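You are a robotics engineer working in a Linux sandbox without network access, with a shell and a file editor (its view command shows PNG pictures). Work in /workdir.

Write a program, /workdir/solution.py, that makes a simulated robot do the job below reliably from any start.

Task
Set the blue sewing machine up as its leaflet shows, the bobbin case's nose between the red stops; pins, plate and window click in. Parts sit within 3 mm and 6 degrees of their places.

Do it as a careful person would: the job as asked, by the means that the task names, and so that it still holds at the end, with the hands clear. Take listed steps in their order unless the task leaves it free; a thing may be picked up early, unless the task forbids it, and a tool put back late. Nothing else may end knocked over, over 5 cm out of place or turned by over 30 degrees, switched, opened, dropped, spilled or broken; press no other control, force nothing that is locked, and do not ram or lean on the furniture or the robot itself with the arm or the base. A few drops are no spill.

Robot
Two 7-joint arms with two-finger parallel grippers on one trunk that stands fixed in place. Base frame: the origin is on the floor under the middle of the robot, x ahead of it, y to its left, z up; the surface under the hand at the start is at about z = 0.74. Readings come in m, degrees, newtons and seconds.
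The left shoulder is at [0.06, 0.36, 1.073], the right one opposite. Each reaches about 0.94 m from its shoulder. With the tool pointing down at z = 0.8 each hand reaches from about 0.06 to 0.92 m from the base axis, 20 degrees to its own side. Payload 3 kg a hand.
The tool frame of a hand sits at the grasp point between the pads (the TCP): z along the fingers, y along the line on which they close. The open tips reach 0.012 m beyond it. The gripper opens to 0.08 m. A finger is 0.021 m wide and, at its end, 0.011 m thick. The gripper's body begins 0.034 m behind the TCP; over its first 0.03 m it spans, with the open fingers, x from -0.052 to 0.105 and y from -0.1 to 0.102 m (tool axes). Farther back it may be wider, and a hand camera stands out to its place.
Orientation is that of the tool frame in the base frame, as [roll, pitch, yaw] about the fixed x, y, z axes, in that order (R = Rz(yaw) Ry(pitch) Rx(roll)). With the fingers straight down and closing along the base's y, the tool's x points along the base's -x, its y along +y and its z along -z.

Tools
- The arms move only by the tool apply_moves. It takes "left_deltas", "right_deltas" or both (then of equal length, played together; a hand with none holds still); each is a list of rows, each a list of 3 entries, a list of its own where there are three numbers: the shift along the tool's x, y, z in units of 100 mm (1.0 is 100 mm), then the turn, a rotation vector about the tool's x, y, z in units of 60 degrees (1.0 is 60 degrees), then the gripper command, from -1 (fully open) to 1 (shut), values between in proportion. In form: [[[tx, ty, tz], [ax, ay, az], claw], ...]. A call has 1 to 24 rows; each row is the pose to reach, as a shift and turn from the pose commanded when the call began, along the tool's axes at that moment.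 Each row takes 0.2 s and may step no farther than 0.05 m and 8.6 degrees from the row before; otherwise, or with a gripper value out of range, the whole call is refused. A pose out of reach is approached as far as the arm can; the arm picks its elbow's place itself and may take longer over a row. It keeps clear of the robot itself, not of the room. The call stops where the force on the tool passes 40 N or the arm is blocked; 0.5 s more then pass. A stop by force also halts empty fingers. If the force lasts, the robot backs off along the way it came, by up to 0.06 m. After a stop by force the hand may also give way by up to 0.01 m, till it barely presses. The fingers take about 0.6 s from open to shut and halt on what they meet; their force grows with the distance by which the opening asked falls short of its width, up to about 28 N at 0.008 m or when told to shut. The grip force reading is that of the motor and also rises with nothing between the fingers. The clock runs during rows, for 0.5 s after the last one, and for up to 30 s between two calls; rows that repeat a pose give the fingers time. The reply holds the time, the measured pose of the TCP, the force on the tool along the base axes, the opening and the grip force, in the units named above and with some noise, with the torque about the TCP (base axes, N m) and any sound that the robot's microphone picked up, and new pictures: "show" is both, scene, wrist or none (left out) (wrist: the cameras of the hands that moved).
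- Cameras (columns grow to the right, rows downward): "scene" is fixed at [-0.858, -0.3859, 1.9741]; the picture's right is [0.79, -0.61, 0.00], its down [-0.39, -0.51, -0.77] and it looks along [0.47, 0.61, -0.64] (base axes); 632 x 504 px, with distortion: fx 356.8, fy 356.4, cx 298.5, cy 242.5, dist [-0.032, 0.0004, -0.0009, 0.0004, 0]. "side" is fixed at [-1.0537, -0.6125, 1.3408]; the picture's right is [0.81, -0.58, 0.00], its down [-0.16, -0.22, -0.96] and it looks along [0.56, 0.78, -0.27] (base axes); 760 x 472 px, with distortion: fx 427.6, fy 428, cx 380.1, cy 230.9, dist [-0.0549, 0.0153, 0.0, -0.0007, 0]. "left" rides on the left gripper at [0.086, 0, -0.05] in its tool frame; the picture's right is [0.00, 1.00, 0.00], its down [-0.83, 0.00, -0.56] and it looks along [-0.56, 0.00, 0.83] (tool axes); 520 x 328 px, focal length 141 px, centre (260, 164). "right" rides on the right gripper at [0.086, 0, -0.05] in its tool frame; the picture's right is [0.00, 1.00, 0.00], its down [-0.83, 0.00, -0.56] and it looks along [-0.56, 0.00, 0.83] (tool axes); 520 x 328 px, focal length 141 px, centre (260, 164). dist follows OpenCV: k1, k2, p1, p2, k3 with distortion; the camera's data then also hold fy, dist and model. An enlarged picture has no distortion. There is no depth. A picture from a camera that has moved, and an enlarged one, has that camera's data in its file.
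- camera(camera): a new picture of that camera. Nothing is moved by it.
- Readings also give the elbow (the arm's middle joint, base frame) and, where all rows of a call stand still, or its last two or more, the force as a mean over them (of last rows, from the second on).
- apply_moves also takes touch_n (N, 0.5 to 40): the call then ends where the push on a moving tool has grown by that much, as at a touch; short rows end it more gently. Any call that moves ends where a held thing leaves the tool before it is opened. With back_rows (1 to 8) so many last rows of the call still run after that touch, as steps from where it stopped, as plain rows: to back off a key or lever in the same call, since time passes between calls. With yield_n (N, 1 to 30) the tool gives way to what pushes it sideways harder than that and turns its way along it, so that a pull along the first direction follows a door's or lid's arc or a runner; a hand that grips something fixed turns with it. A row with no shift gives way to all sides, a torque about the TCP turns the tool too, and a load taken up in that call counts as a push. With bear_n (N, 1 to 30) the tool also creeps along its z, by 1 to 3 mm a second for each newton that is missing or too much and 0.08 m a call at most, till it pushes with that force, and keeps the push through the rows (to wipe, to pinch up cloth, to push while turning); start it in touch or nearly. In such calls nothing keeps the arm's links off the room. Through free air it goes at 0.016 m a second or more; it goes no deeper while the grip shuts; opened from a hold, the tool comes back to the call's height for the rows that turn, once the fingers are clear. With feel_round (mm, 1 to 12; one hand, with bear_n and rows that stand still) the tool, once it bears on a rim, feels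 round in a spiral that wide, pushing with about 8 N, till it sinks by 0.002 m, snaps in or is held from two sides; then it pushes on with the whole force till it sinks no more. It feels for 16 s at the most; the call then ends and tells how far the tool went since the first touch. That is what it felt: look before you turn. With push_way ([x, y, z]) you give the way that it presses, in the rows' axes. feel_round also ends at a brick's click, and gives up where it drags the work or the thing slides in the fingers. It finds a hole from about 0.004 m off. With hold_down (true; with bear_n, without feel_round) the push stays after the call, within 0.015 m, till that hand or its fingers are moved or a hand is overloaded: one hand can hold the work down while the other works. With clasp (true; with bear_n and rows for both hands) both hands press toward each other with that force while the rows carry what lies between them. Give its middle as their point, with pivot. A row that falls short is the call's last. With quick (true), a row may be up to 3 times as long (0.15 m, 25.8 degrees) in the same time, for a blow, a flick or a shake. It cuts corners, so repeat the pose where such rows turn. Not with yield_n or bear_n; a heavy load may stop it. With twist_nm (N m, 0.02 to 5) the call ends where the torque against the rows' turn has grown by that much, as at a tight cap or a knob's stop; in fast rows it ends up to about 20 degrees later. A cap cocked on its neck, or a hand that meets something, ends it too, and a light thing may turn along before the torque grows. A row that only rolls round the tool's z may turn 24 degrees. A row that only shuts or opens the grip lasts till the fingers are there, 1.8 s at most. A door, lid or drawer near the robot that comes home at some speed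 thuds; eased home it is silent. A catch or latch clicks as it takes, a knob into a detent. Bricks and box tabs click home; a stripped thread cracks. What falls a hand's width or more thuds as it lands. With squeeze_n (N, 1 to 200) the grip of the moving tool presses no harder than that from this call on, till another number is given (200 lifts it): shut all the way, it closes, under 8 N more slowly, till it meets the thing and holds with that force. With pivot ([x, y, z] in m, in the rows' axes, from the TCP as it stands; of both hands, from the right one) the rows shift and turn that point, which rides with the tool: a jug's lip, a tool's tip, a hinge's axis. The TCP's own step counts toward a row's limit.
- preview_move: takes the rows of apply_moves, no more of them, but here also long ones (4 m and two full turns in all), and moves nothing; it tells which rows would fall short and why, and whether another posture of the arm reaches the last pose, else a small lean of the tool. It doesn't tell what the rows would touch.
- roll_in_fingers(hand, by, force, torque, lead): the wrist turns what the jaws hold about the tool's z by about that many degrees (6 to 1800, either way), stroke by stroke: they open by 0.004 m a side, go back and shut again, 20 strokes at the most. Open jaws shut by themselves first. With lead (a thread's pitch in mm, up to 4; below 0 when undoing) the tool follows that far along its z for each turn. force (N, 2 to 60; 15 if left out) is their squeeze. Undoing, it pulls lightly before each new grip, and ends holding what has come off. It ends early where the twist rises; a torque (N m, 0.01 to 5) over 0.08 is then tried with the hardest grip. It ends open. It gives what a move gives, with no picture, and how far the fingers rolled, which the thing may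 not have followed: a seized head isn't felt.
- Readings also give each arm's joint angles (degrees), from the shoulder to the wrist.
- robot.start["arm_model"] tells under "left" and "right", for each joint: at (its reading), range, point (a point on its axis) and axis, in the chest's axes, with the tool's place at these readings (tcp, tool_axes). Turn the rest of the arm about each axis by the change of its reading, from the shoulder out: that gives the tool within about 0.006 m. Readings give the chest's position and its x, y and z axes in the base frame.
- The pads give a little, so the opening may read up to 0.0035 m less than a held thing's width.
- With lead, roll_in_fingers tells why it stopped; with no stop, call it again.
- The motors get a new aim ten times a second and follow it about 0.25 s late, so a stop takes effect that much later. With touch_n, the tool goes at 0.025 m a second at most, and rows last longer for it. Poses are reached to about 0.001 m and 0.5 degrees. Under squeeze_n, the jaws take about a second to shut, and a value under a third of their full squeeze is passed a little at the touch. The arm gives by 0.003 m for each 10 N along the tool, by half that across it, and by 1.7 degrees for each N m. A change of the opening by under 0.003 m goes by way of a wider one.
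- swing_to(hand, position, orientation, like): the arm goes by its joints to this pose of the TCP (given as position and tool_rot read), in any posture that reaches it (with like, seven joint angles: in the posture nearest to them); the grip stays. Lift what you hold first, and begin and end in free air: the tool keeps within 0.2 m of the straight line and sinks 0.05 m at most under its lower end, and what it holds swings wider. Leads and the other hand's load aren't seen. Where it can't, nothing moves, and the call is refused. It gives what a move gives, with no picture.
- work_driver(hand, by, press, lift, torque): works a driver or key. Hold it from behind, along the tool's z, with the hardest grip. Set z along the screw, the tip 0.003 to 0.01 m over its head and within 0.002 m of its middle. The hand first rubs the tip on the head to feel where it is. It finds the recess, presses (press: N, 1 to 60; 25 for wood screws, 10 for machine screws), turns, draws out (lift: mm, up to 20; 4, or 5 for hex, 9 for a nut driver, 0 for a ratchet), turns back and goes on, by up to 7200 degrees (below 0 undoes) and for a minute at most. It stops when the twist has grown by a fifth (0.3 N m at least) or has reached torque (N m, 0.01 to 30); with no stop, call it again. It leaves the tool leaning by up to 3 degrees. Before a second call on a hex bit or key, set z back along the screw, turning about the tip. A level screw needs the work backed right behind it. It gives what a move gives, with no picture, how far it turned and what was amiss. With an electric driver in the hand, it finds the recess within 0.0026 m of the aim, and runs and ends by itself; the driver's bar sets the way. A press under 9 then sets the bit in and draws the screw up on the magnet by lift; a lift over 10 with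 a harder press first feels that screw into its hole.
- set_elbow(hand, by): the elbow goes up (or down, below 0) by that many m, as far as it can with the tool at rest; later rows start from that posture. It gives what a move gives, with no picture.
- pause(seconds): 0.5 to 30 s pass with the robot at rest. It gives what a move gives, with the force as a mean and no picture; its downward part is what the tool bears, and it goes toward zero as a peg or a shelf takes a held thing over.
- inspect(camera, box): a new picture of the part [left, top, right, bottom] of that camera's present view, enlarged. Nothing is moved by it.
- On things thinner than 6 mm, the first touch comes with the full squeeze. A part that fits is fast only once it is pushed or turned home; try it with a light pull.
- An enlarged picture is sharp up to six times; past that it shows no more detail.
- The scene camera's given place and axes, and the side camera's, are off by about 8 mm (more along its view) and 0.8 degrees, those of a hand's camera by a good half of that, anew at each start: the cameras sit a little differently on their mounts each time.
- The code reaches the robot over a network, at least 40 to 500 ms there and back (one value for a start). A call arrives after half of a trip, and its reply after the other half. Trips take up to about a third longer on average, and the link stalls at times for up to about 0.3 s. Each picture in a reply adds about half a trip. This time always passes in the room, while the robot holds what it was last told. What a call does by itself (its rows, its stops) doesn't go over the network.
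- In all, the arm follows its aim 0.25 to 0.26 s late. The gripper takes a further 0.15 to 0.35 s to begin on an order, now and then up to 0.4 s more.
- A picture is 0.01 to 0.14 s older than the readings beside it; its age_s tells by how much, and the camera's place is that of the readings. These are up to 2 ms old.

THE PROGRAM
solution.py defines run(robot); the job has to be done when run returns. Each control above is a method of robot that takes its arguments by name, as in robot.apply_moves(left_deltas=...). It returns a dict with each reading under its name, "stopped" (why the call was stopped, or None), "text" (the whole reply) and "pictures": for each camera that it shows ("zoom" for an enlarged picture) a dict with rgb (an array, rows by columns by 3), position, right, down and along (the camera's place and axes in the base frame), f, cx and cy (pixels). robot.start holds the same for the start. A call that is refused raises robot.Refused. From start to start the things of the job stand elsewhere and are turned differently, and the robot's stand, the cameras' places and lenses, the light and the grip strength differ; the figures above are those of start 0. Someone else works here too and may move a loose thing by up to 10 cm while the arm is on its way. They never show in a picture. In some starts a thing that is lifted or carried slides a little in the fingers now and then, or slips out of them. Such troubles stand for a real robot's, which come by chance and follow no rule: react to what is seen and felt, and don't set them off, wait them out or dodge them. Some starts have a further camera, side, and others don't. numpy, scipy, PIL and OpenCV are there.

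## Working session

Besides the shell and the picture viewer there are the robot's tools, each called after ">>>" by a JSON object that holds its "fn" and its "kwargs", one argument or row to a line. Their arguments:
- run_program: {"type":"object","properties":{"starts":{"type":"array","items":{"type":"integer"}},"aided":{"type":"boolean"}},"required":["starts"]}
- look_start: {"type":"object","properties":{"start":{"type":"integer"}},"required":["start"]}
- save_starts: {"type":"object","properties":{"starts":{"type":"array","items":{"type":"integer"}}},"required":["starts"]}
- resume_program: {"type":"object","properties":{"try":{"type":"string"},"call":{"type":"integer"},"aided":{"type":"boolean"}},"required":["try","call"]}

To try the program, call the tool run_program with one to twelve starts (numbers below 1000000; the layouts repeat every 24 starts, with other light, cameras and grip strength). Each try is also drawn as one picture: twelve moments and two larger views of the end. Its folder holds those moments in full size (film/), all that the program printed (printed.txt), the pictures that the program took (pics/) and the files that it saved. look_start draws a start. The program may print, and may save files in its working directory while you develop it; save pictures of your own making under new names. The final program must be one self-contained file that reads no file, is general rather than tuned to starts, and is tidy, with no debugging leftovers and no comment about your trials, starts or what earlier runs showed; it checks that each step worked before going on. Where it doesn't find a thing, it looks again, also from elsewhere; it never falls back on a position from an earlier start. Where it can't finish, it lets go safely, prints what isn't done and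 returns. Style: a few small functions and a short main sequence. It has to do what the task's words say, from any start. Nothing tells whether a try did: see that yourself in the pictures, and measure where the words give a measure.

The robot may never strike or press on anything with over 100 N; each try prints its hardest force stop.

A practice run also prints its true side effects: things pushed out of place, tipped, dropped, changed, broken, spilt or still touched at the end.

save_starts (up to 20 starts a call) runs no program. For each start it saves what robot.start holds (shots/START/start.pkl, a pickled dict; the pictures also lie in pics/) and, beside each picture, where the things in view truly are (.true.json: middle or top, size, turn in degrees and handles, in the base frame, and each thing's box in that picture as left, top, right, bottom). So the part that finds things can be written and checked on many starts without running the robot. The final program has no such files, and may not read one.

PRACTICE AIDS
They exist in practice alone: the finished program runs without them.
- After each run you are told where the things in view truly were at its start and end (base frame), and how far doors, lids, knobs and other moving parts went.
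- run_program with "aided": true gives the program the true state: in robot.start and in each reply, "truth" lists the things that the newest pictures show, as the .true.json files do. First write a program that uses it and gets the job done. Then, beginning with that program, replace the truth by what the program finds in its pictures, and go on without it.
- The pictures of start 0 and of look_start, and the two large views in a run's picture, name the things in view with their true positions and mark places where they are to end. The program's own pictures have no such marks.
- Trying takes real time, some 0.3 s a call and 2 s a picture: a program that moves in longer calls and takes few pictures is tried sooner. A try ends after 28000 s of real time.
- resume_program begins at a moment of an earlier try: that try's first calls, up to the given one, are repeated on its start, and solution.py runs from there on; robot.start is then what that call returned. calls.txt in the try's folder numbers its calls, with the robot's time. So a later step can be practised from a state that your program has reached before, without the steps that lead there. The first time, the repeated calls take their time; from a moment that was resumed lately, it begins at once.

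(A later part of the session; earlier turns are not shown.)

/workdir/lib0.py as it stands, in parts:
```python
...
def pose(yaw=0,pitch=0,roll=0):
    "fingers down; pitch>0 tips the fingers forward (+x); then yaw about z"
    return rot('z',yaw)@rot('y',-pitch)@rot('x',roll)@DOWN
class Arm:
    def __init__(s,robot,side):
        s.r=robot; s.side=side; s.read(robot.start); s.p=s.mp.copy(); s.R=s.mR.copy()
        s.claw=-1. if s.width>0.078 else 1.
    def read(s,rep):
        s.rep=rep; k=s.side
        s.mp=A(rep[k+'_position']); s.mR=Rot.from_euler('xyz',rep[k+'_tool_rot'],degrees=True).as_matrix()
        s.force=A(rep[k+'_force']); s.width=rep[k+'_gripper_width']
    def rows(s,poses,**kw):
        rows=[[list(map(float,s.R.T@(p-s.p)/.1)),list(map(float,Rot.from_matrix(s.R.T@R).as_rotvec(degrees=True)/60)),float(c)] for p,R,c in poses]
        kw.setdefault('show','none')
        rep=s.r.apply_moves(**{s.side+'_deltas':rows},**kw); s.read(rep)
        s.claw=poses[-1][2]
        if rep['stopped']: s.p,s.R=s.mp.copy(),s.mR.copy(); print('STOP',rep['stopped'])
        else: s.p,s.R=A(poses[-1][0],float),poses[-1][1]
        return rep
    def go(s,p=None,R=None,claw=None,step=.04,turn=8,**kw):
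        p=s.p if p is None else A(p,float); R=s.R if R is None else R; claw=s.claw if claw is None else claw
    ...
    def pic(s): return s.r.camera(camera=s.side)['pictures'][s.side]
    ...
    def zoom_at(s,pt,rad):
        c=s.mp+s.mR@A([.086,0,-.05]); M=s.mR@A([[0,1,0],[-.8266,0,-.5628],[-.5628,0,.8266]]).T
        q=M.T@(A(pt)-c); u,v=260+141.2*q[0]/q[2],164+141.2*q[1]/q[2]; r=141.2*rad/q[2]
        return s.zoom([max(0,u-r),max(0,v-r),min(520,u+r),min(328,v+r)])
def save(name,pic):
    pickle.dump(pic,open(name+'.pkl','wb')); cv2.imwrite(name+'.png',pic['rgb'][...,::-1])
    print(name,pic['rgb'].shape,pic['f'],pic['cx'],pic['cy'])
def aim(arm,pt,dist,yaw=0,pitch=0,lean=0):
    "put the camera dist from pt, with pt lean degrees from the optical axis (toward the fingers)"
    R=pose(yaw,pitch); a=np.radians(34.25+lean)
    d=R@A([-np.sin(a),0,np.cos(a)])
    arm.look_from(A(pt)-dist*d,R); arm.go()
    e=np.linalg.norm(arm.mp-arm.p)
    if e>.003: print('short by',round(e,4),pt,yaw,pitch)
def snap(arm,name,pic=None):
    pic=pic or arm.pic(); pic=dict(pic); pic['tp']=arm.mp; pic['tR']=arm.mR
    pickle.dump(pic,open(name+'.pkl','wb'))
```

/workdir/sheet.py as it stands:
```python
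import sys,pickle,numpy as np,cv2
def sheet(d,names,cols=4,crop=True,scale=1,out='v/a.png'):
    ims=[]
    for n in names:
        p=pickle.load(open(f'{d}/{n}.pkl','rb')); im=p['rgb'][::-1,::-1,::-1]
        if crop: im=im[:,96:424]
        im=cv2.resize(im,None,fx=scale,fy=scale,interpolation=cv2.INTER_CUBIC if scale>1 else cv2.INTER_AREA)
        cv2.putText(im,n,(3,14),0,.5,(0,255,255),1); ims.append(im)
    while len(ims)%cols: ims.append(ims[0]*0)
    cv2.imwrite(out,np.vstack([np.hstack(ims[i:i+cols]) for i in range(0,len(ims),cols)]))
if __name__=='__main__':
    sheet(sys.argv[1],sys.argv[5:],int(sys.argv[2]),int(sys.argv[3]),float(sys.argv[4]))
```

View /workdir/v/a.png

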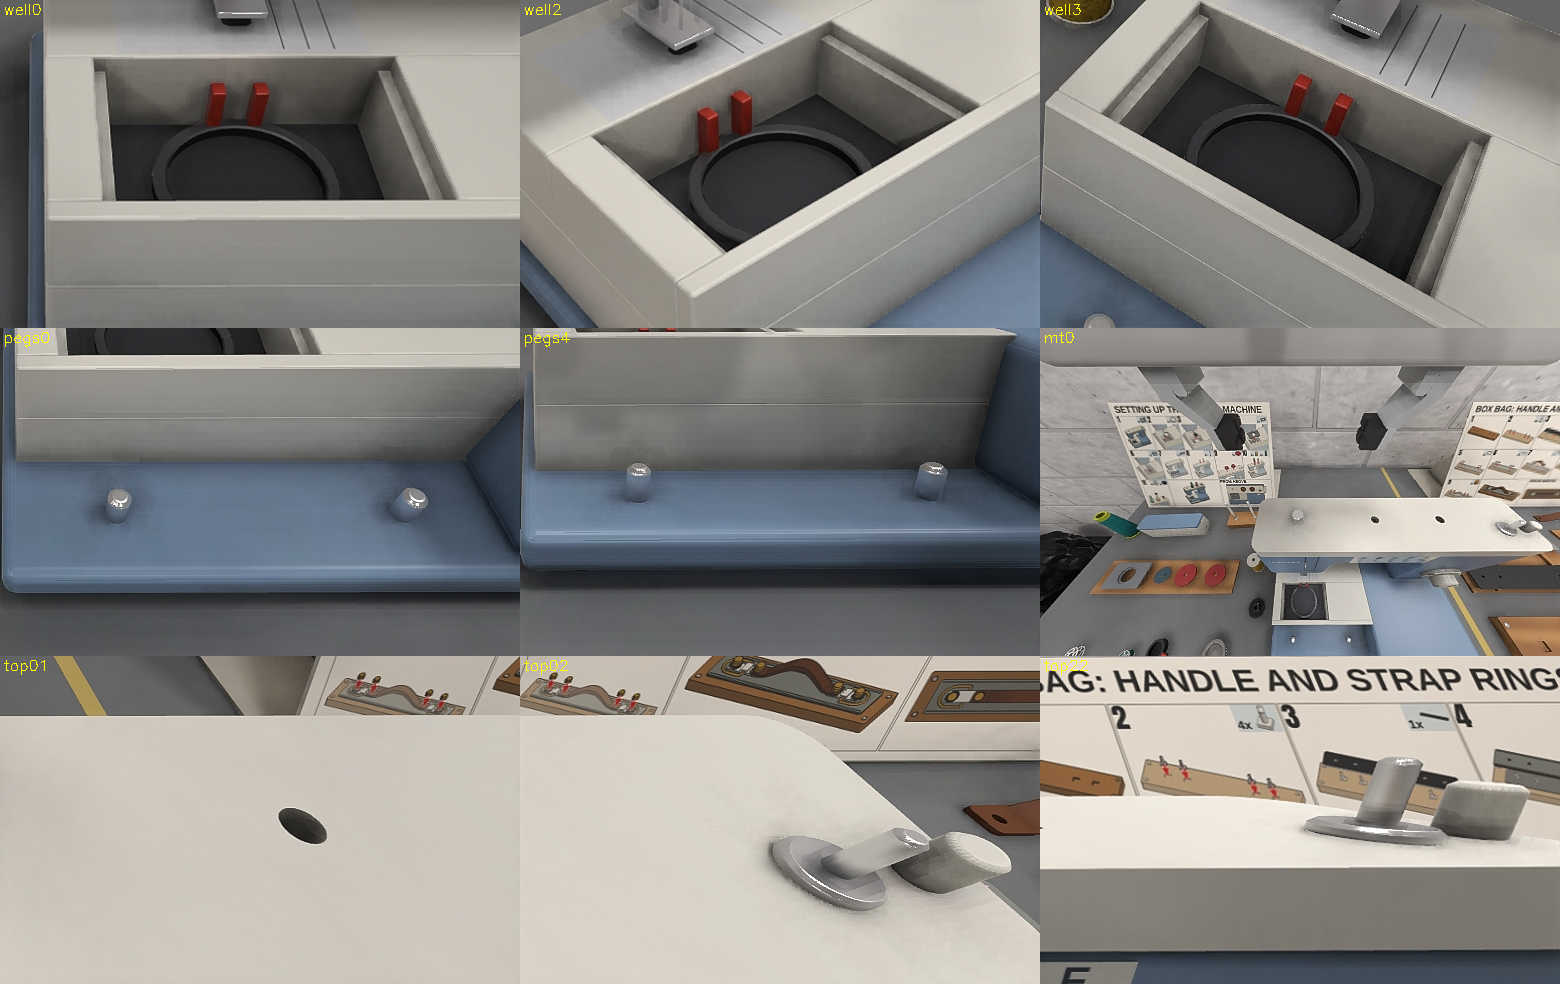

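```bash
cd /workdir; python3 - <<'E'
s=open('lib0.py').read()
s=s.replace("""        s.claw=poses[-1][2]
        if rep['stopped']: s.p,s.R=s.mp.copy(),s.mR.copy(); print('STOP',rep['stopped'])
""","""        s.claw=poses[-1][2]
        note=remarks(rep)
        if note: print('NOTE',s.side,note,'| want',np.round(poses[-1][0],4),'at',s.mp,'F',s.force)
        if rep['stopped'] or np.linalg.norm(s.mp-poses[-1][0])>.004: s.p,s.R=s.mp.copy(),s.mR.copy()
""")
s=s.replace("class Arm:","""def remarks(rep):
    return ' / '.join(l for l in rep['text'].split('\\n') if not l.startswith(('clock','left_','right_','chest','left joints','right joints')))
class Arm:""")
open('lib0.py','w').write(s)
E
cat > e4.py <<'E'
def run(robot):
    L=Arm(robot,'left'); Rr=Arm(robot,'right')
    Rr.go([.35,-.5,1.15])
    f=[.69,.145,.757]
    for k,(yaw,pitch,lean,d) in enumerate([(0,-25,0,.3),(50,-10,-25,.25),(80,10,0,.3),(20,25,-30,.2),(0,0,-30,.18),(-40,0,-5,.28),(-70,-10,-25,.3),(0,20,0,.35)]):
        aim(L,f,d,yaw,pitch,lean); snap(L,f'lc{k}',L.zoom_at(f,.045))
    L.go([.5,.1,1.12],pose())
    well=[.645,-.1,.79]
    for i,(yaw,pitch,lean,d) in enumerate([(0,0,-25,.3),(0,20,-25,.22),(-35,10,-10,.25),(35,10,-10,.28),(0,35,-5,.24)]):
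        aim(L,well,d,yaw,pitch,lean); snap(L,f'well{i}',L.zoom_at(well,.045)); snap(L,f'bed{i}',L.zoom_at([.64,-.13,.79],.09))
    L.go([.45,.1,1.12],pose())
    L.go([.62,.1,1.0],pose(-70,30)); L.go(); snap(L,'side0',L.zoom_at([.69,-.08,.87],.13))
    L.go([.45,.3,1.12],pose())
    Rr.go([.6,-.3,1.15])
    h=[.708,-.225,.975]
    for k,(yaw,pitch,lean,d) in enumerate([(0,-15,-10,.25),(50,-10,-25,.22),(80,10,0,.25),(20,25,-30,.16),(0,0,-30,.16),(-40,0,-5,.22),(-70,-10,-25,.25),(0,30,0,.3)]):
        aim(Rr,h,d,yaw,pitch,lean); snap(Rr,f'rc{k}',Rr.zoom_at(h,.045))
        if k in (1,3,4,7): snap(Rr,f'wind{k}',Rr.zoom_at([.708,-.34,.985],.03))
        if k in (0,3,7): snap(Rr,f'top{k}',Rr.zoom_at([.708,-.2,.975],.13))
    Rr.go([.45,-.2,1.1],pose(90,60)); Rr.go()
    L.go([.45,.1,1.05],pose(0,0)); L.go(); snap(Rr,'hand0',Rr.zoom_at(L.mp+[-.02,0,.08],.15))
    L.go(R=pose(-90,0)); L.go(); snap(Rr,'hand1',Rr.zoom_at(L.mp+[0,0,.08],.15))
    L.go(R=pose(0,0),claw=1); L.go(); snap(Rr,'hand2',Rr.zoom_at(L.mp,.04))
    L.go(R=pose(-90,0),claw=.5); L.go(); snap(Rr,'hand3',Rr.zoom_at(L.mp,.04)); print(L.rep['text'])
    L.go([.45,.3,1.1],pose(0,0))
    L.go([.9,.3,1.2]); print(L.p,L.mp); L.go(); print(L.p,L.mp);L.go(); print(L.p,L.mp)
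    print(robot.preview_move(left_deltas=[[[-1,0,0],[0,0,0],0]]))
E
cat lib0.py e4.py > solution.py
```

```text
(no output)
```

>>> {"fn": "run_program", "kwargs": {
  "starts": [0]
}}

```text
start 0: the program ran to its end; ended at 103 s after 102 calls; force stops 0; side effects: none; picture: runs/006_start0/film.png
truly, at the start (base frame, m): rotary hook middle [0.564, 0.068, 0.746], turned -2.0 degrees; bobbin case middle [0.568, 0.171, 0.746], turned 163.0 degrees; wound bobbin middle [0.561, 0.228, 0.746], turned -105.0 degrees; bare bobbin middle [0.564, 0.324, 0.746], turned -115.0 degrees; flat-bed attachment middle [0.812, 0.263, 0.766], turned 92.0 degrees; spool felt middle [0.69, 0.18, 0.755], turned -90.0 degrees; spool felt middle [0.69, 0.11, 0.755], turned -90.0 degrees; sewing cone middle [0.804, 0.398, 0.788], turned 13.0 degrees; thread spool middle [0.712, 0.015, 0.768], turned 77.0 degrees; spool holder middle [0.63, 0.004, 0.746], turned -112.0 degrees; hook plate middle [0.69, 0.315, 0.755], turned -90.0 degrees; bobbin window middle [0.69, 0.235, 0.758], turned -90.0 degrees; spool pin middle [0.837, 0.102, 0.793], turned -86.0 degrees; spool pin middle [0.84, 0.047, 0.793], turned -86.0 degrees; blue sewing machine stitch dial middle [0.665, -0.312, 0.875], turned to 0.0 degrees (shut 0.0, open 240.0); blue sewing machine handwheel middle [0.708, -0.374, 0.925], turned to 0.0 degrees (shut 0.0, open 360.0)
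truly, at the end (base frame, m): rotary hook middle [0.564, 0.068, 0.746], turned -2.0 degrees; bobbin case middle [0.568, 0.171, 0.746], turned 163.0 degrees; wound bobbin middle [0.561, 0.228, 0.746], turned -105.0 degrees; bare bobbin middle [0.564, 0.324, 0.746], turned -115.0 degrees; flat-bed attachment middle [0.812, 0.263, 0.766], turned 92.0 degrees; spool felt middle [0.69, 0.18, 0.755], turned -90.0 degrees; spool felt middle [0.69, 0.11, 0.755], turned -90.0 degrees; sewing cone middle [0.804, 0.398, 0.788], turned 13.0 degrees; thread spool middle [0.712, 0.015, 0.768], turned 77.0 degrees; spool holder middle [0.63, 0.004, 0.746], turned -112.0 degrees; hook plate middle [0.69, 0.315, 0.755], turned -90.0 degrees; bobbin window middle [0.69, 0.235, 0.758], turned -90.0 degrees; spool pin middle [0.837, 0.102, 0.793], turned -86.0 degrees; spool pin middle [0.84, 0.047, 0.793], turned -86.0 degrees; blue sewing machine stitch dial middle [0.665, -0.312, 0.875], turned to 0.0 degrees (shut 0.0, open 240.0); blue sewing machine middle [0.658, -0.2, 0.869], turned -90.0 degrees
truly, parts that move: blue sewing machine stitch dial turns from 0 (shut) to 240 (open) degrees: 0 at the start, 0 to 0 on the way, 0 at the end; blue sewing machine handwheel turns from 0 (shut) to 360 (open) degrees: 0 at the start, 0 to 0 on the way, -0 at the end
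NOTE right right hand out of reach, approached as far as the arm can: row 4 (row 4: the arm is stretched; short by 0.004 m and 0.0 degrees) | want [ 0.7379 -0.225   1.1512] at [ 0.7349 -0.2265  1.1512] F [-1.1  0.3  0.6]
short by 0.0038 [0.708, -0.225, 0.975] 0 -15
clock: 94.9
left_position: [0.45, 0.0995, 1.0501]
left_tool_rot: [-179.8, 0.0, 90.3]
left_force: [-0.2, 0.5, -0.9]
left_mean force: [-0.07, 0.06, -0.13]
left_wrist_torque: [-0.04, 0.03, -0.01]
left_gripper_width: 0.02
left_grasp_force: 0.1
left_joint angles: [30.5, -11.9, 3.1, 135.2, 0.9, 56.9, -56.7]
left_elbow: [0.0714, 0.3482, 1.3997]
right_position: [0.4498, -0.2, 1.1005]
right_tool_rot: [179.7, 60.5, -90.6]
right_force: [0.1, -0.1, 0.8]
right_mean force: [0.08, 0.2, -0.06]
right_wrist_torque: [-0.02, -0.01, -0.02]
right_gripper_width: 0.0802
right_grasp_force: 0.0
right_joint angles: [78.6, -71.7, -72.0, 153.8, -12.4, 39.9, -65.9]
right_elbow: [0.0804, -0.6647, 1.1961]
left joints allow a turn about the tool's z of: [160.0, -180.0]
chest position: [-0.0001, 0.0001, 1.073]
chest axes: [[1.0, 0.0, 0.0], [0.0, 1.0, 0.0], [0.0, 0.0, 1.0]]
NOTE left left hand out of reach, approached as far as the arm can: row 10 (row 10: the arm is stretched; short by 0.032 m and 0.0 degrees) | want [0.9 0.3 1.2] at [0.7946 0.2999 1.1767] F [ 0.  -0.1 -0.3]
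[0.7946 0.2999 1.1767] [0.7946 0.2999 1.1767]
[0.7946 0.2999 1.1767] [0.7944 0.2999 1.1768]
[0.7946 0.2999 1.1767] [0.7944 0.2999 1.1768]
{'stopped': None, 'text': 'left hand would fall short: row 1 (row 1: the arm is stretched; short by 0.1 m and 0.0 degrees; no clear posture reaches the last pose from here)', 'left hand would fall short': 'row 1 (row 1: the arm is stretched; short by 0.1 m and 0.0 degrees; no clear posture reaches the last pose from here)', 'pictures': {}}
```

```bash
cd /workdir; cat > vis0.py <<'E'
import pickle,numpy as np,cv2
from scipy.spatial.transform import Rotation as Rot
from scipy.optimize import least_squares
from scipy.ndimage import map_coordinates
A=np.array
class View:
    def __init__(s,pic,mount=np.zeros(6)):
        M=np.stack([pic['right'],pic['down'],pic['along']],1); u,_,v=np.linalg.svd(M)
        s.M0=u@v; s.C0=A(pic['position']); s.f=pic['f']; s.c=A([pic['cx'],pic['cy']])-.5; s.rgb=pic['rgb']; s.set(mount); s.pic=pic
        s.img=cv2.GaussianBlur(s.rgb.astype(np.float32),(0,0),.8)
    def set(s,m):
        s.C=s.C0+s.M0@m[:3]; s.M=s.M0@Rot.from_rotvec(m[3:6]).as_matrix(); s.k=1+(m[6] if len(m)>6 else 0)
    def proj(s,X):
        q=(A(X)-s.C)@s.M; return s.c+s.f*s.k*q[...,:2]/q[...,2:]
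    def ray(s,uv):
        uv=A(uv,float); d=np.concatenate([(uv-s.c)/s.f/s.k,np.ones(uv.shape[:-1]+(1,))],-1)@s.M.T; return d/np.linalg.norm(d,axis=-1,keepdims=True)
    def on(s,uv,z,ax=2):
        d=s.ray(uv); return s.C+d*((z-s.C[ax])/d[...,ax:ax+1])
    def sample(s,uv):
        return np.stack([map_coordinates(s.img[...,k],[uv[...,1],uv[...,0]],order=1,mode='nearest') for k in range(3)],-1)
def load(d,n,m=np.zeros(6)): return View(pickle.load(open(f'{d}/{n}.pkl','rb')),m)
def tri(vs,uvs):
    S=np.zeros((3,3));b=np.zeros(3)
    for v,uv in zip(vs,uvs):
        d=v.ray(uv);P=np.eye(3)-np.outer(d,d);S+=P;b+=P@v.C
    return np.linalg.solve(S,b)
def circ(c,r,n=60):
    a=np.arange(n)*2*np.pi/n; return A(c)+r*np.c_[np.cos(a),np.sin(a),0*a]
def rect(v,o,ex,ey,w,h,res,grid=.01):
    "picture of the plane o+i*ex+j*ey with a labelled grid"
    o,ex,ey=A(o,float),A(ex,float),A(ey,float)
    i,j=np.meshgrid(np.arange(int(w/res))*res,np.arange(int(h/res))*res)
    uv=v.proj(o+i[...,None]*ex+j[...,None]*ey).astype(np.float32)
    im=cv2.remap(v.rgb,uv[...,0],uv[...,1],cv2.INTER_CUBIC)[...,::-1].copy()
    ov=im.copy()
    for k in np.arange(0,w,grid):
        cv2.line(ov,(int(round(k/res)),0),(int(round(k/res)),im.shape[0]),(0,255,255),1); cv2.putText(im,str(int(round((o+k*ex)@abs(ex)*1000))),(int(k/res)+2,12),0,.36,(0,255,0),1)
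    for k in np.arange(0,h,grid):
        cv2.line(ov,(0,int(round(k/res))),(im.shape[1],int(round(k/res))),(0,255,255),1); cv2.putText(im,str(int(round((o+k*ey)@abs(ey)*1000))),(2,int(k/res)-2),0,.36,(0,255,0),1)
    return cv2.addWeighted(im,.8,ov,.2,0)
E
cat > cal1.py <<'E'
from vis0 import *
d='runs/006_start0'
def contour_pts(mask_f):
    m=(mask_f>0).astype(np.uint8); cs,_=cv2.findContours(m,cv2.RETR_EXTERNAL,cv2.CHAIN_APPROX_NONE); return [c[:,0].astype(float) for c in cs if len(c)>30]
# right: holes
V=[load(d,f'rc{k}') for k in range(8)]
obs=[]
for k,v in enumerate(V):
    g=v.img.mean(2)
    for h,y in enumerate((-.19,-.26)):
        uv=v.proj([.708,y,.975])
        n,lab,st,cen=cv2.connectedComponentsWithStats((g<.6*np.median(g[max(0,int(uv[1])-40):int(uv[1])+40,max(0,int(uv[0])-40):int(uv[0])+40])).astype(np.uint8))
        i=[i for i in range(1,n) if 100<st[i,4]<5000]
        i=min(i,key=lambda i:np.linalg.norm(cen[i]-uv)); obs.append((k,h,cen[i])); 
def res(x,n):
    for v in V: v.set(x[:n])
    return np.concatenate([(V[k].proj(x[n+3*h:n+3+3*h])-uv)/V[k].f*np.linalg.norm(V[k].C-x[n:n+3])*1e3 for k,h,uv in obs])
for n in (6,7):
    r=least_squares(res,np.r_[np.zeros(n),.708,-.19,.975,.708,-.26,.975],args=(n,),x_scale=.01,loss='soft_l1',f_scale=.2)
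    cov=np.linalg.inv(r.jac.T@r.jac)*np.mean(r.fun**2)
    print((r.x*1e3).round(2),'\n sd',(np.sqrt(np.diag(cov))*1e3).round(2),'\n',r.fun.round(2))
    if n==6: np.save('mR0.npy',r.x[:6])
# left: felts
V=[load(d,f'lc{k}') for k in range(8)]
obs=[]
for k,v in enumerate(V):
    R,G,B=v.img.transpose(2,0,1); m=((R-G)/(R+G+B+10)>.26)&(B>.8*G)
    m=cv2.morphologyEx(m.astype(np.uint8),cv2.MORPH_OPEN,np.ones((3,3)))
    for h,y in enumerate((.18,.11)):
        uv=v.proj([.69,y,.755]); c=min(contour_pts(m),key=lambda c:np.linalg.norm(c.mean(0)-uv))
        c=c[(c[:,0]>2)&(c[:,0]<517)&(c[:,1]>2)&(c[:,1]<325)]
        obs.append((k,h,c[::8]))
def res2(x,n):
    for v in V: v.set(x[:n])
    out=[]
    for k,h,c in obs:
        p=x[n+3*h:n+3+3*h]
        out.append(np.minimum(*[np.linalg.norm(V[k].on(c,p[2]+dz)[:,:2]-p[:2],axis=1) for dz in (0,-x[-1])])-x[-2])
    return np.concatenate(out)*1e3
for n in (6,7):
    r=least_squares(res2,np.r_[np.zeros(n),.69,.18,.757,.69,.11,.757,.023,.004],args=(n,),x_scale=.01,loss='soft_l1',f_scale=.2)
    print((r.x*1e3).round(2),np.std(r.fun))
    if n==6: np.save('mL0.npy',r.x[:6])
E
python3 cal1.py; python3 sheet.py runs/006_start0 3 0 1 hand0 hand1 side0 hand2 hand3 top3
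```

```text
[-8.2000e-01  2.6000e-01 -2.0400e+00  5.4700e+00 -3.1300e+00  5.9200e+00
  7.0932e+02 -1.7962e+02  9.7951e+02  7.0924e+02 -2.5949e+02  9.7933e+02] 
 sd [1.29 1.64 1.15 5.55 4.56 5.92 0.43 0.43 0.85 0.33 0.37 0.88] 
 [ 0.05 -0.04  0.02  0.03  0.04  0.01 -0.03  0.06  0.01 -0.06  0.11 -0.03
 -0.09 -0.07  0.1  -0.11 -0.05  0.12 -0.03  0.09 -0.09  0.02 -0.04 -0.06
  0.04 -3.82  0.03  0.1  -0.1   0.07 -0.01  0.15]
[-8.3000e-01  3.3000e-01 -1.7600e+00  5.5100e+00 -3.1100e+00  5.9400e+00
 -2.4300e+00  7.0933e+02 -1.7960e+02  9.7960e+02  7.0925e+02 -2.5951e+02
  9.7942e+02] 
 sd [ 1.28  1.7   2.1   5.57  4.51  5.84 15.37  0.42  0.45  0.99  0.32  0.41
  1.05] 
 [ 0.02 -0.05  0.04  0.03  0.03  0.03 -0.03  0.08  0.01 -0.1   0.11 -0.03
 -0.08 -0.04  0.08 -0.11 -0.02  0.09 -0.05  0.06 -0.09  0.01 -0.03 -0.07
  0.03 -3.76  0.04  0.16 -0.14  0.08  0.02  0.15]
[ 1.4600e+00  3.2500e+00  4.5000e-01  4.2900e+00 -3.1200e+00  1.1900e+00
  6.8967e+02  1.8014e+02  7.5653e+02  6.8982e+02  1.1015e+02  7.5659e+02
  2.2760e+01  2.7300e+00] 0.12747390009085954
[  1.46   3.28   0.84   4.28  -3.1    1.22  -2.33 689.68 180.17 756.59
 689.83 110.15 756.64  22.76   2.75] 0.12454260495305283
```

View /workdir/v/a.png

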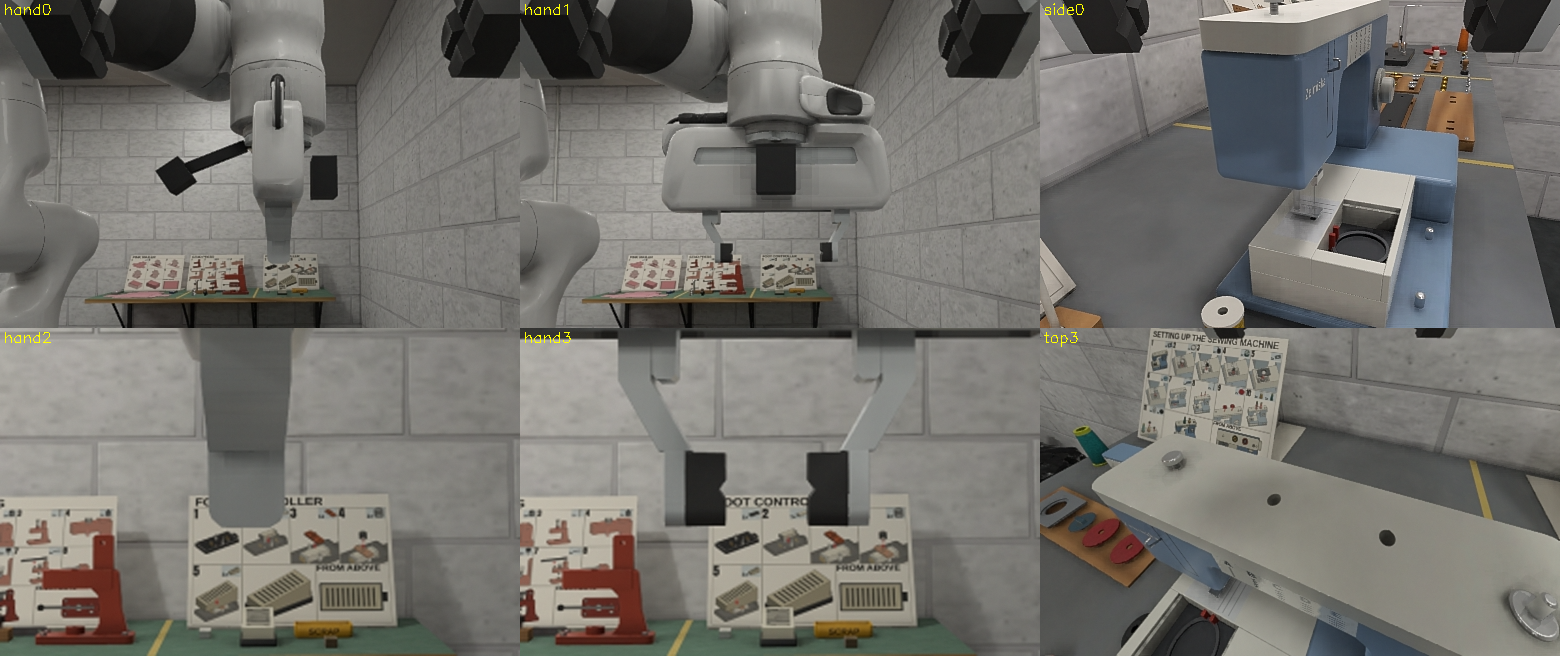

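```bash
cd /workdir; cat > m1.py <<'E'
from vis0 import *
d='runs/006_start0'; mL=np.load('mL0.npy'); mR=np.load('mR0.npy')
a=rect(load(d,'hand0',mR),[.33,.09,1.26],[1,0,0],[0,0,-1],.2,.24,.0004,.02)
b=rect(load(d,'hand3',mR),[.405,.091,1.095],[1,0,0],[0,0,-1],.09,.06,.0002,.005)
c=rect(load(d,'hand2',mR),[.405,.088,1.095],[1,0,0],[0,0,-1],.09,.06,.0002,.005)
e=rect(load(d,'hand1',mR),[.33,.09,1.26],[1,0,0],[0,0,-1],.24,.24,.0004,.02)
cv2.imwrite('v/a.png',np.hstack([a,np.vstack([b,c])[:a.shape[0]],e]))
a=rect(load(d,'well0',mL),[.69,-.03,.804],[0,-1,0],[-1,0,0],.12,.09,.0002)
b=rect(load(d,'well1',mL),[.69,-.03,.804],[0,-1,0],[-1,0,0],.12,.09,.0002)
cv2.imwrite('v/b.png',np.hstack([a,b]))
E
python3 m1.py; python3 - <<'E'
import sys; sys.path.insert(0,'/workdir')
from vis0 import *
d='/workdir/runs/006_start0'
ims=[load(d,n).rgb[...,::-1] for n in ('well0','well1','well2','well3','bed1','bed3')]
cv2.imwrite('/workdir/v/c.png',np.vstack([np.hstack(ims[:3]),np.hstack(ims[3:])]))
E
```

```text
(no output)
```

View /workdir/v/a.png

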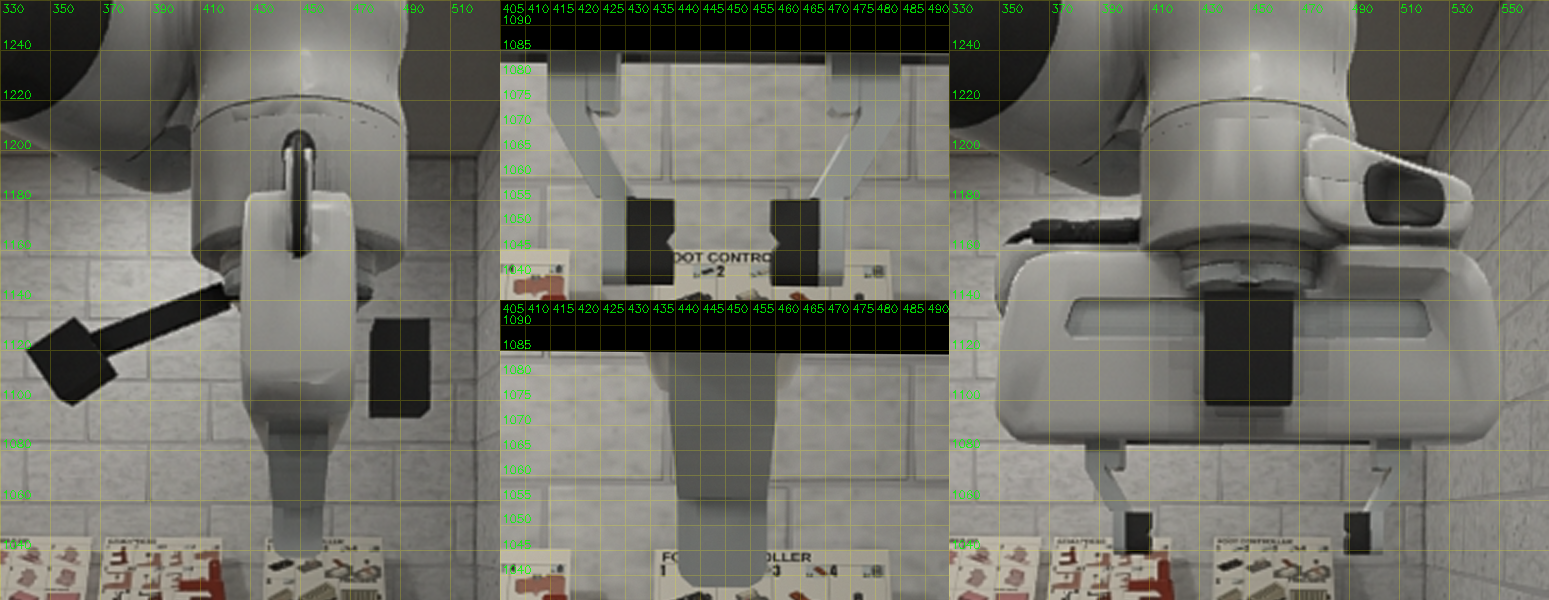

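View /workdir/v/c.png

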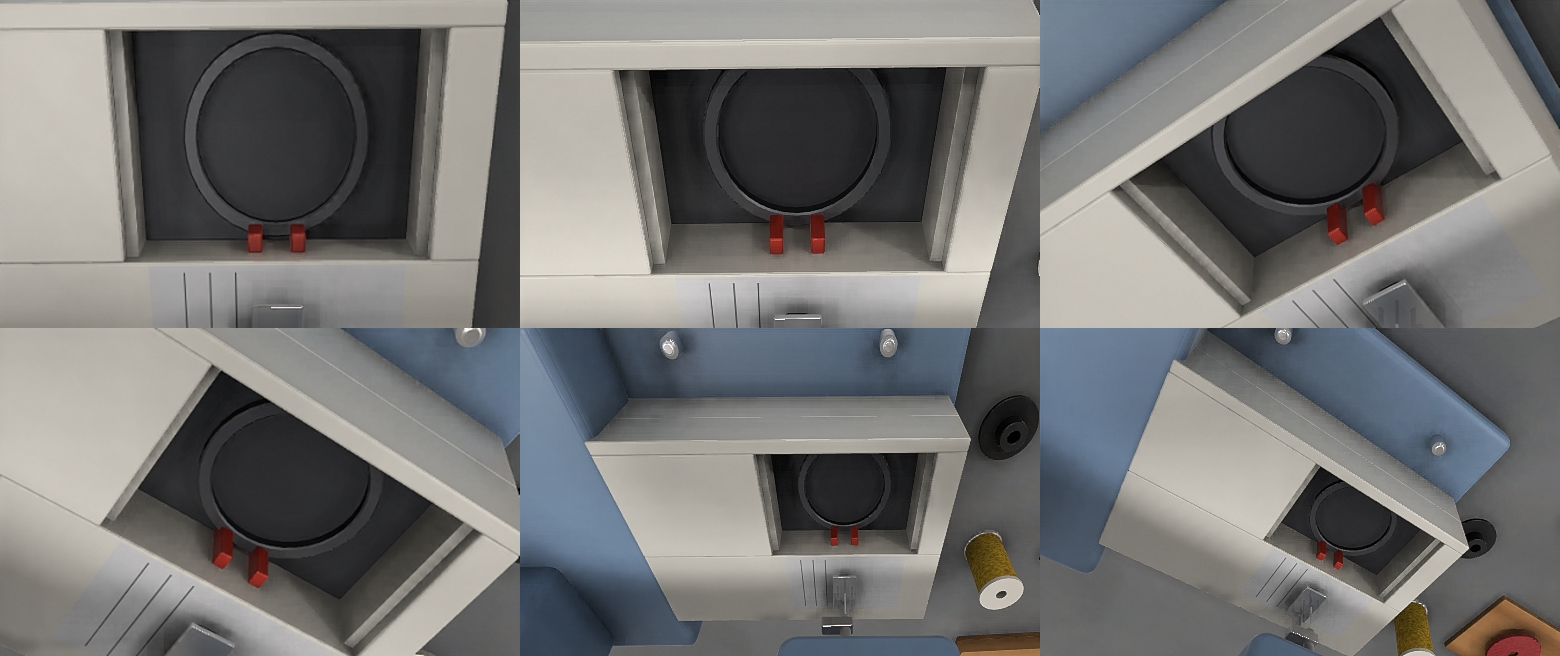

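```bash
cd /workdir; cat >> vis0.py <<'E'
def edges(v,X,T,reach,pol=0):
    uv=v.proj(X); t=v.proj(X+T*1e-4)-uv; t/=np.linalg.norm(t,axis=1,keepdims=True); n=np.c_[t[:,1],-t[:,0]]
    scale=v.f/((X-v.C)@v.M[:,2]); r=max(2.,reach*np.median(scale)); s=np.arange(-r-1,r+1.01,.5)
    P=sum(v.sample(uv[:,None]+s[:,None]*n[:,None]+k*t[:,None]) for k in (-1.5,0,1.5))/3
    D=np.log(P[:,2:]+12)-np.log(P[:,:-2]+12); g=np.linalg.norm(D,axis=2); s=s[1:-1]
    i=np.clip(g.argmax(1),1,len(s)-2); k=np.arange(len(X)); a,b,c=g[k,i-1],g[k,i],g[k,i+1]
    off=s[i]+.25*np.clip((a-c)/(a-2*b+c-1e-9),-2,2)
    ok=(b>.03)&(b>=a)&(b>=c)&(uv>2).all(1)&(uv<[517,325]).all(1)
    return uv+off[:,None]*n,n,ok,scale
def fit(vs,model,x,reaches=(.0015,.0007,.0005),verbose=True):
    x=A(x,float)
    for reach in reaches:
        E=[edges(v,*model(x,v),reach) for v in vs]
        def res(x): return np.concatenate([(((v.proj(model(x,v)[0])-e)*n).sum(1)/s)[ok] for v,(e,n,ok,s) in zip(vs,E)])*1e3
        r=least_squares(res,x,loss='cauchy',f_scale=.15,x_scale=.001); x=r.x
    if verbose: print((x*1e3).round(2),'n',len(r.fun),'med',np.median(abs(r.fun)).round(3))
    return x
def ring(c,r,n=48,a0=0,a1=360):
    a=np.radians(np.linspace(a0,a1,n,endpoint=False)); return A(c)+r*np.c_[np.cos(a),np.sin(a),0*a],np.c_[-np.sin(a),np.cos(a),0*a]
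def seg(a,b,n=20):
    a,b=A(a,float),A(b,float); return a+np.linspace(.08,.92,n)[:,None]*(b-a),np.tile((b-a)/np.linalg.norm(b-a),(n,1))
def cat(*m): return np.vstack([k[0] for k in m]),np.vstack([k[1] for k in m])
E
cat > m2.py <<'E'
from vis0 import *
np.set_printoptions(suppress=True)
d='runs/006_start0'; mL=np.load('mL0.npy'); mR=np.load('mR0.npy')
W=[load(d,f'well{i}',mL) for i in range(5)]; B=[load(d,f'bed{i}',mL) for i in range(5)]
def t(n,vs,uv): 
    p=tri(vs,uv); print(n,(p*1e3).round(1),[np.linalg.norm(v.proj(p)-u).round(1) for v,u in zip(vs,uv)])
t('rear-',W[:4],[(125,261),(132,274),(210,315),(104,197)])
t('rear+',W[:3],[(428,258),(426,271),(459,178)])
t('front-',W[:4],[(106,30),(94,71),(74,188),(219,39)])
t('front+',W[:4],[(449,27),(463,66),(351,11),(481,199)])
t('floor rear-',W[:3],[(146,240),(151,224),(215,256)])
t('floor rear+',[W[0],W[1],W[3]],[(406,238),(402,221),(345,270)])
t('stop- top',W[:4],[(255,247),(256,249),(298,237),(221,235)])
t('stop+ top',W[:4],[(298,247),(298,249),(334,216),(257,253)])
t('peg+ top',[B[1],B[3]],[(369,22),(400,121)])
t('peg- top',[B[1],B[3]],[(151,22),(243,8)])
t('bed front+',[B[1],B[3]],[(449,111),(427,219)])
t('bed front-',[B[1],B[3]],[(66,113),(134,33)])
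t('bed rear-',[B[1],B[3]],[(158,292),(61,214)])
print('base z',B[1].on([(430,68),(110,70)],.752)*1e3)
print('opening x0 x1 y0 y1 z')
fit(W,lambda x,v:cat(seg([x[0],x[2],x[4]],[x[0],x[3],x[4]]),seg([x[1],x[2],x[4]],[x[1],x[3],x[4]]),seg([x[0],x[2],x[4]],[x[1],x[2],x[4]]),seg([x[0],x[3],x[4]],[x[1],x[3],x[4]])),[.616,.67,-.137,-.053,.804])
for z in (.781,.783,.785):
    print('race'); fit(W[:4],lambda x,v:cat(ring(x[:3],x[3],40,-110,110),ring(x[:3],x[4],40,-110,110)),[.642,-.095,z,.0245,.0215])
S=load(d,'side0',mL)
cv2.imwrite('v/a.png',np.hstack([rect(S,[.76,-.055,1.0],[-1,0,0],[0,0,-1],.2,.26,.0004),rect(load('runs/004_start0','m3',mL),[.675,-.03,1.0],[0,-1,0],[0,0,-1],.36,.26,.0004,.02)]))
E
python3 m2.py
```

```text
rear- [ 667.7 -135.6  810.7] [np.float64(3.5), np.float64(2.6), np.float64(5.0), np.float64(2.8)]
rear+ [666.1 -53.5 812.4] [np.float64(1.9), np.float64(2.2), np.float64(1.5)]
front- [ 612.7 -135.7  812.2] [np.float64(2.4), np.float64(2.7), np.float64(2.0), np.float64(3.4)]
front+ [613.  -53.6 810.1] [np.float64(1.9), np.float64(1.8), np.float64(3.7), np.float64(3.7)]
floor rear- [ 667.2 -132.9  787. ] [np.float64(0.4), np.float64(0.8), np.float64(0.6)]
floor rear+ [666.1 -56.6 787.8] [np.float64(2.3), np.float64(1.3), np.float64(3.2)]
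stop- top [ 665.1 -100.9  803.1] [np.float64(1.2), np.float64(0.4), np.float64(1.8), np.float64(0.7)]
stop+ top [665.1 -88.9 802.7] [np.float64(1.6), np.float64(1.4), np.float64(2.6), np.float64(0.7)]
peg+ top [585.4 -74.5 771.2] [np.float64(2.7), np.float64(1.8)]
peg- top [ 585.8 -174.6  769.6] [np.float64(0.8), np.float64(0.6)]
bed front+ [608.1 -40.1 809.9] [np.float64(0.3), np.float64(0.2)]
bed front- [ 607.9 -209.3  810.8] [np.float64(0.9), np.float64(0.8)]
bed rear- [ 717.2 -208.1  813.8] [np.float64(0.6), np.float64(0.7)]
base z [[ 609.89879103  -37.40416764  752.        ]
 [ 609.72892693 -210.76105335  752.        ]]
opening x0 x1 y0 y1 z
[ 615.78  668.49 -137.6   -52.4   805.12] n 208 med 0.071
race
[640.04 -94.99 785.88  24.67  22.41] n 188 med 0.157
race
[640.65 -94.91 783.64  25.78  22.38] n 184 med 0.148
race
[639.83 -95.   790.24  25.32  21.72] n 308 med 0.114
```

```bash
cd /workdir; python3 - <<'E'
s=open('m2.py').read()
s=s[:s.index("t('rear-'")]+'''
print('opening x0 x1 y0 y1 z')
op=lambda x,v:cat(seg([x[0],x[2],x[4]],[x[0],x[3],x[4]]),seg([x[1],x[2],x[4]],[x[1],x[3],x[4]]),seg([x[0],x[2],x[4]],[x[1],x[2],x[4]]),seg([x[0],x[3],x[4]],[x[1],x[3],x[4]]))
xo=fit(W,op,[.613,.667,-.1365,-.0535,.8115],(.001,.0006,.0005))
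race=lambda x,v:cat(ring(x[:3],x[3],40,-110,110),ring(x[:3],x[4],40,-110,110))
xr=fit(W[:4],race,[.64,-.095,.791,.025,.0217])
ims=[]
for v in W[:3]:
    im=cv2.resize(v.rgb[...,::-1],None,fx=1.5,fy=1.5,interpolation=cv2.INTER_CUBIC)
    for u in v.proj(cat(op(xo,v),race(xr,v))[0]): cv2.circle(im,tuple(((u+.5)*1.5-.5).round().astype(int)),1,(0,255,0),-1)
    ims.append(im[:,100:720])
S=load(d,'side0',mL)
b=np.hstack([rect(S,[.76,-.055,1.0],[-1,0,0],[0,0,-1],.2,.26,.0004),rect(load('runs/004_start0','m3',mL),[.678,-.03,1.0],[0,-1,0],[0,0,-1],.36,.26,.0004,.02)])
a=np.hstack(ims); a=cv2.resize(a,None,fx=b.shape[1]/a.shape[1],fy=b.shape[1]/a.shape[1],interpolation=cv2.INTER_AREA)
cv2.imwrite('v/a.png',np.vstack([a,b]))
'''
open('m3.py','w').write(s)
E
python3 m3.py
```

```text
opening x0 x1 y0 y1 z
[ 612.98  666.87 -136.58  -53.36  811.53] n 399 med 0.078
[639.84 -95.   790.24  25.32  21.72] n 309 med 0.117
```

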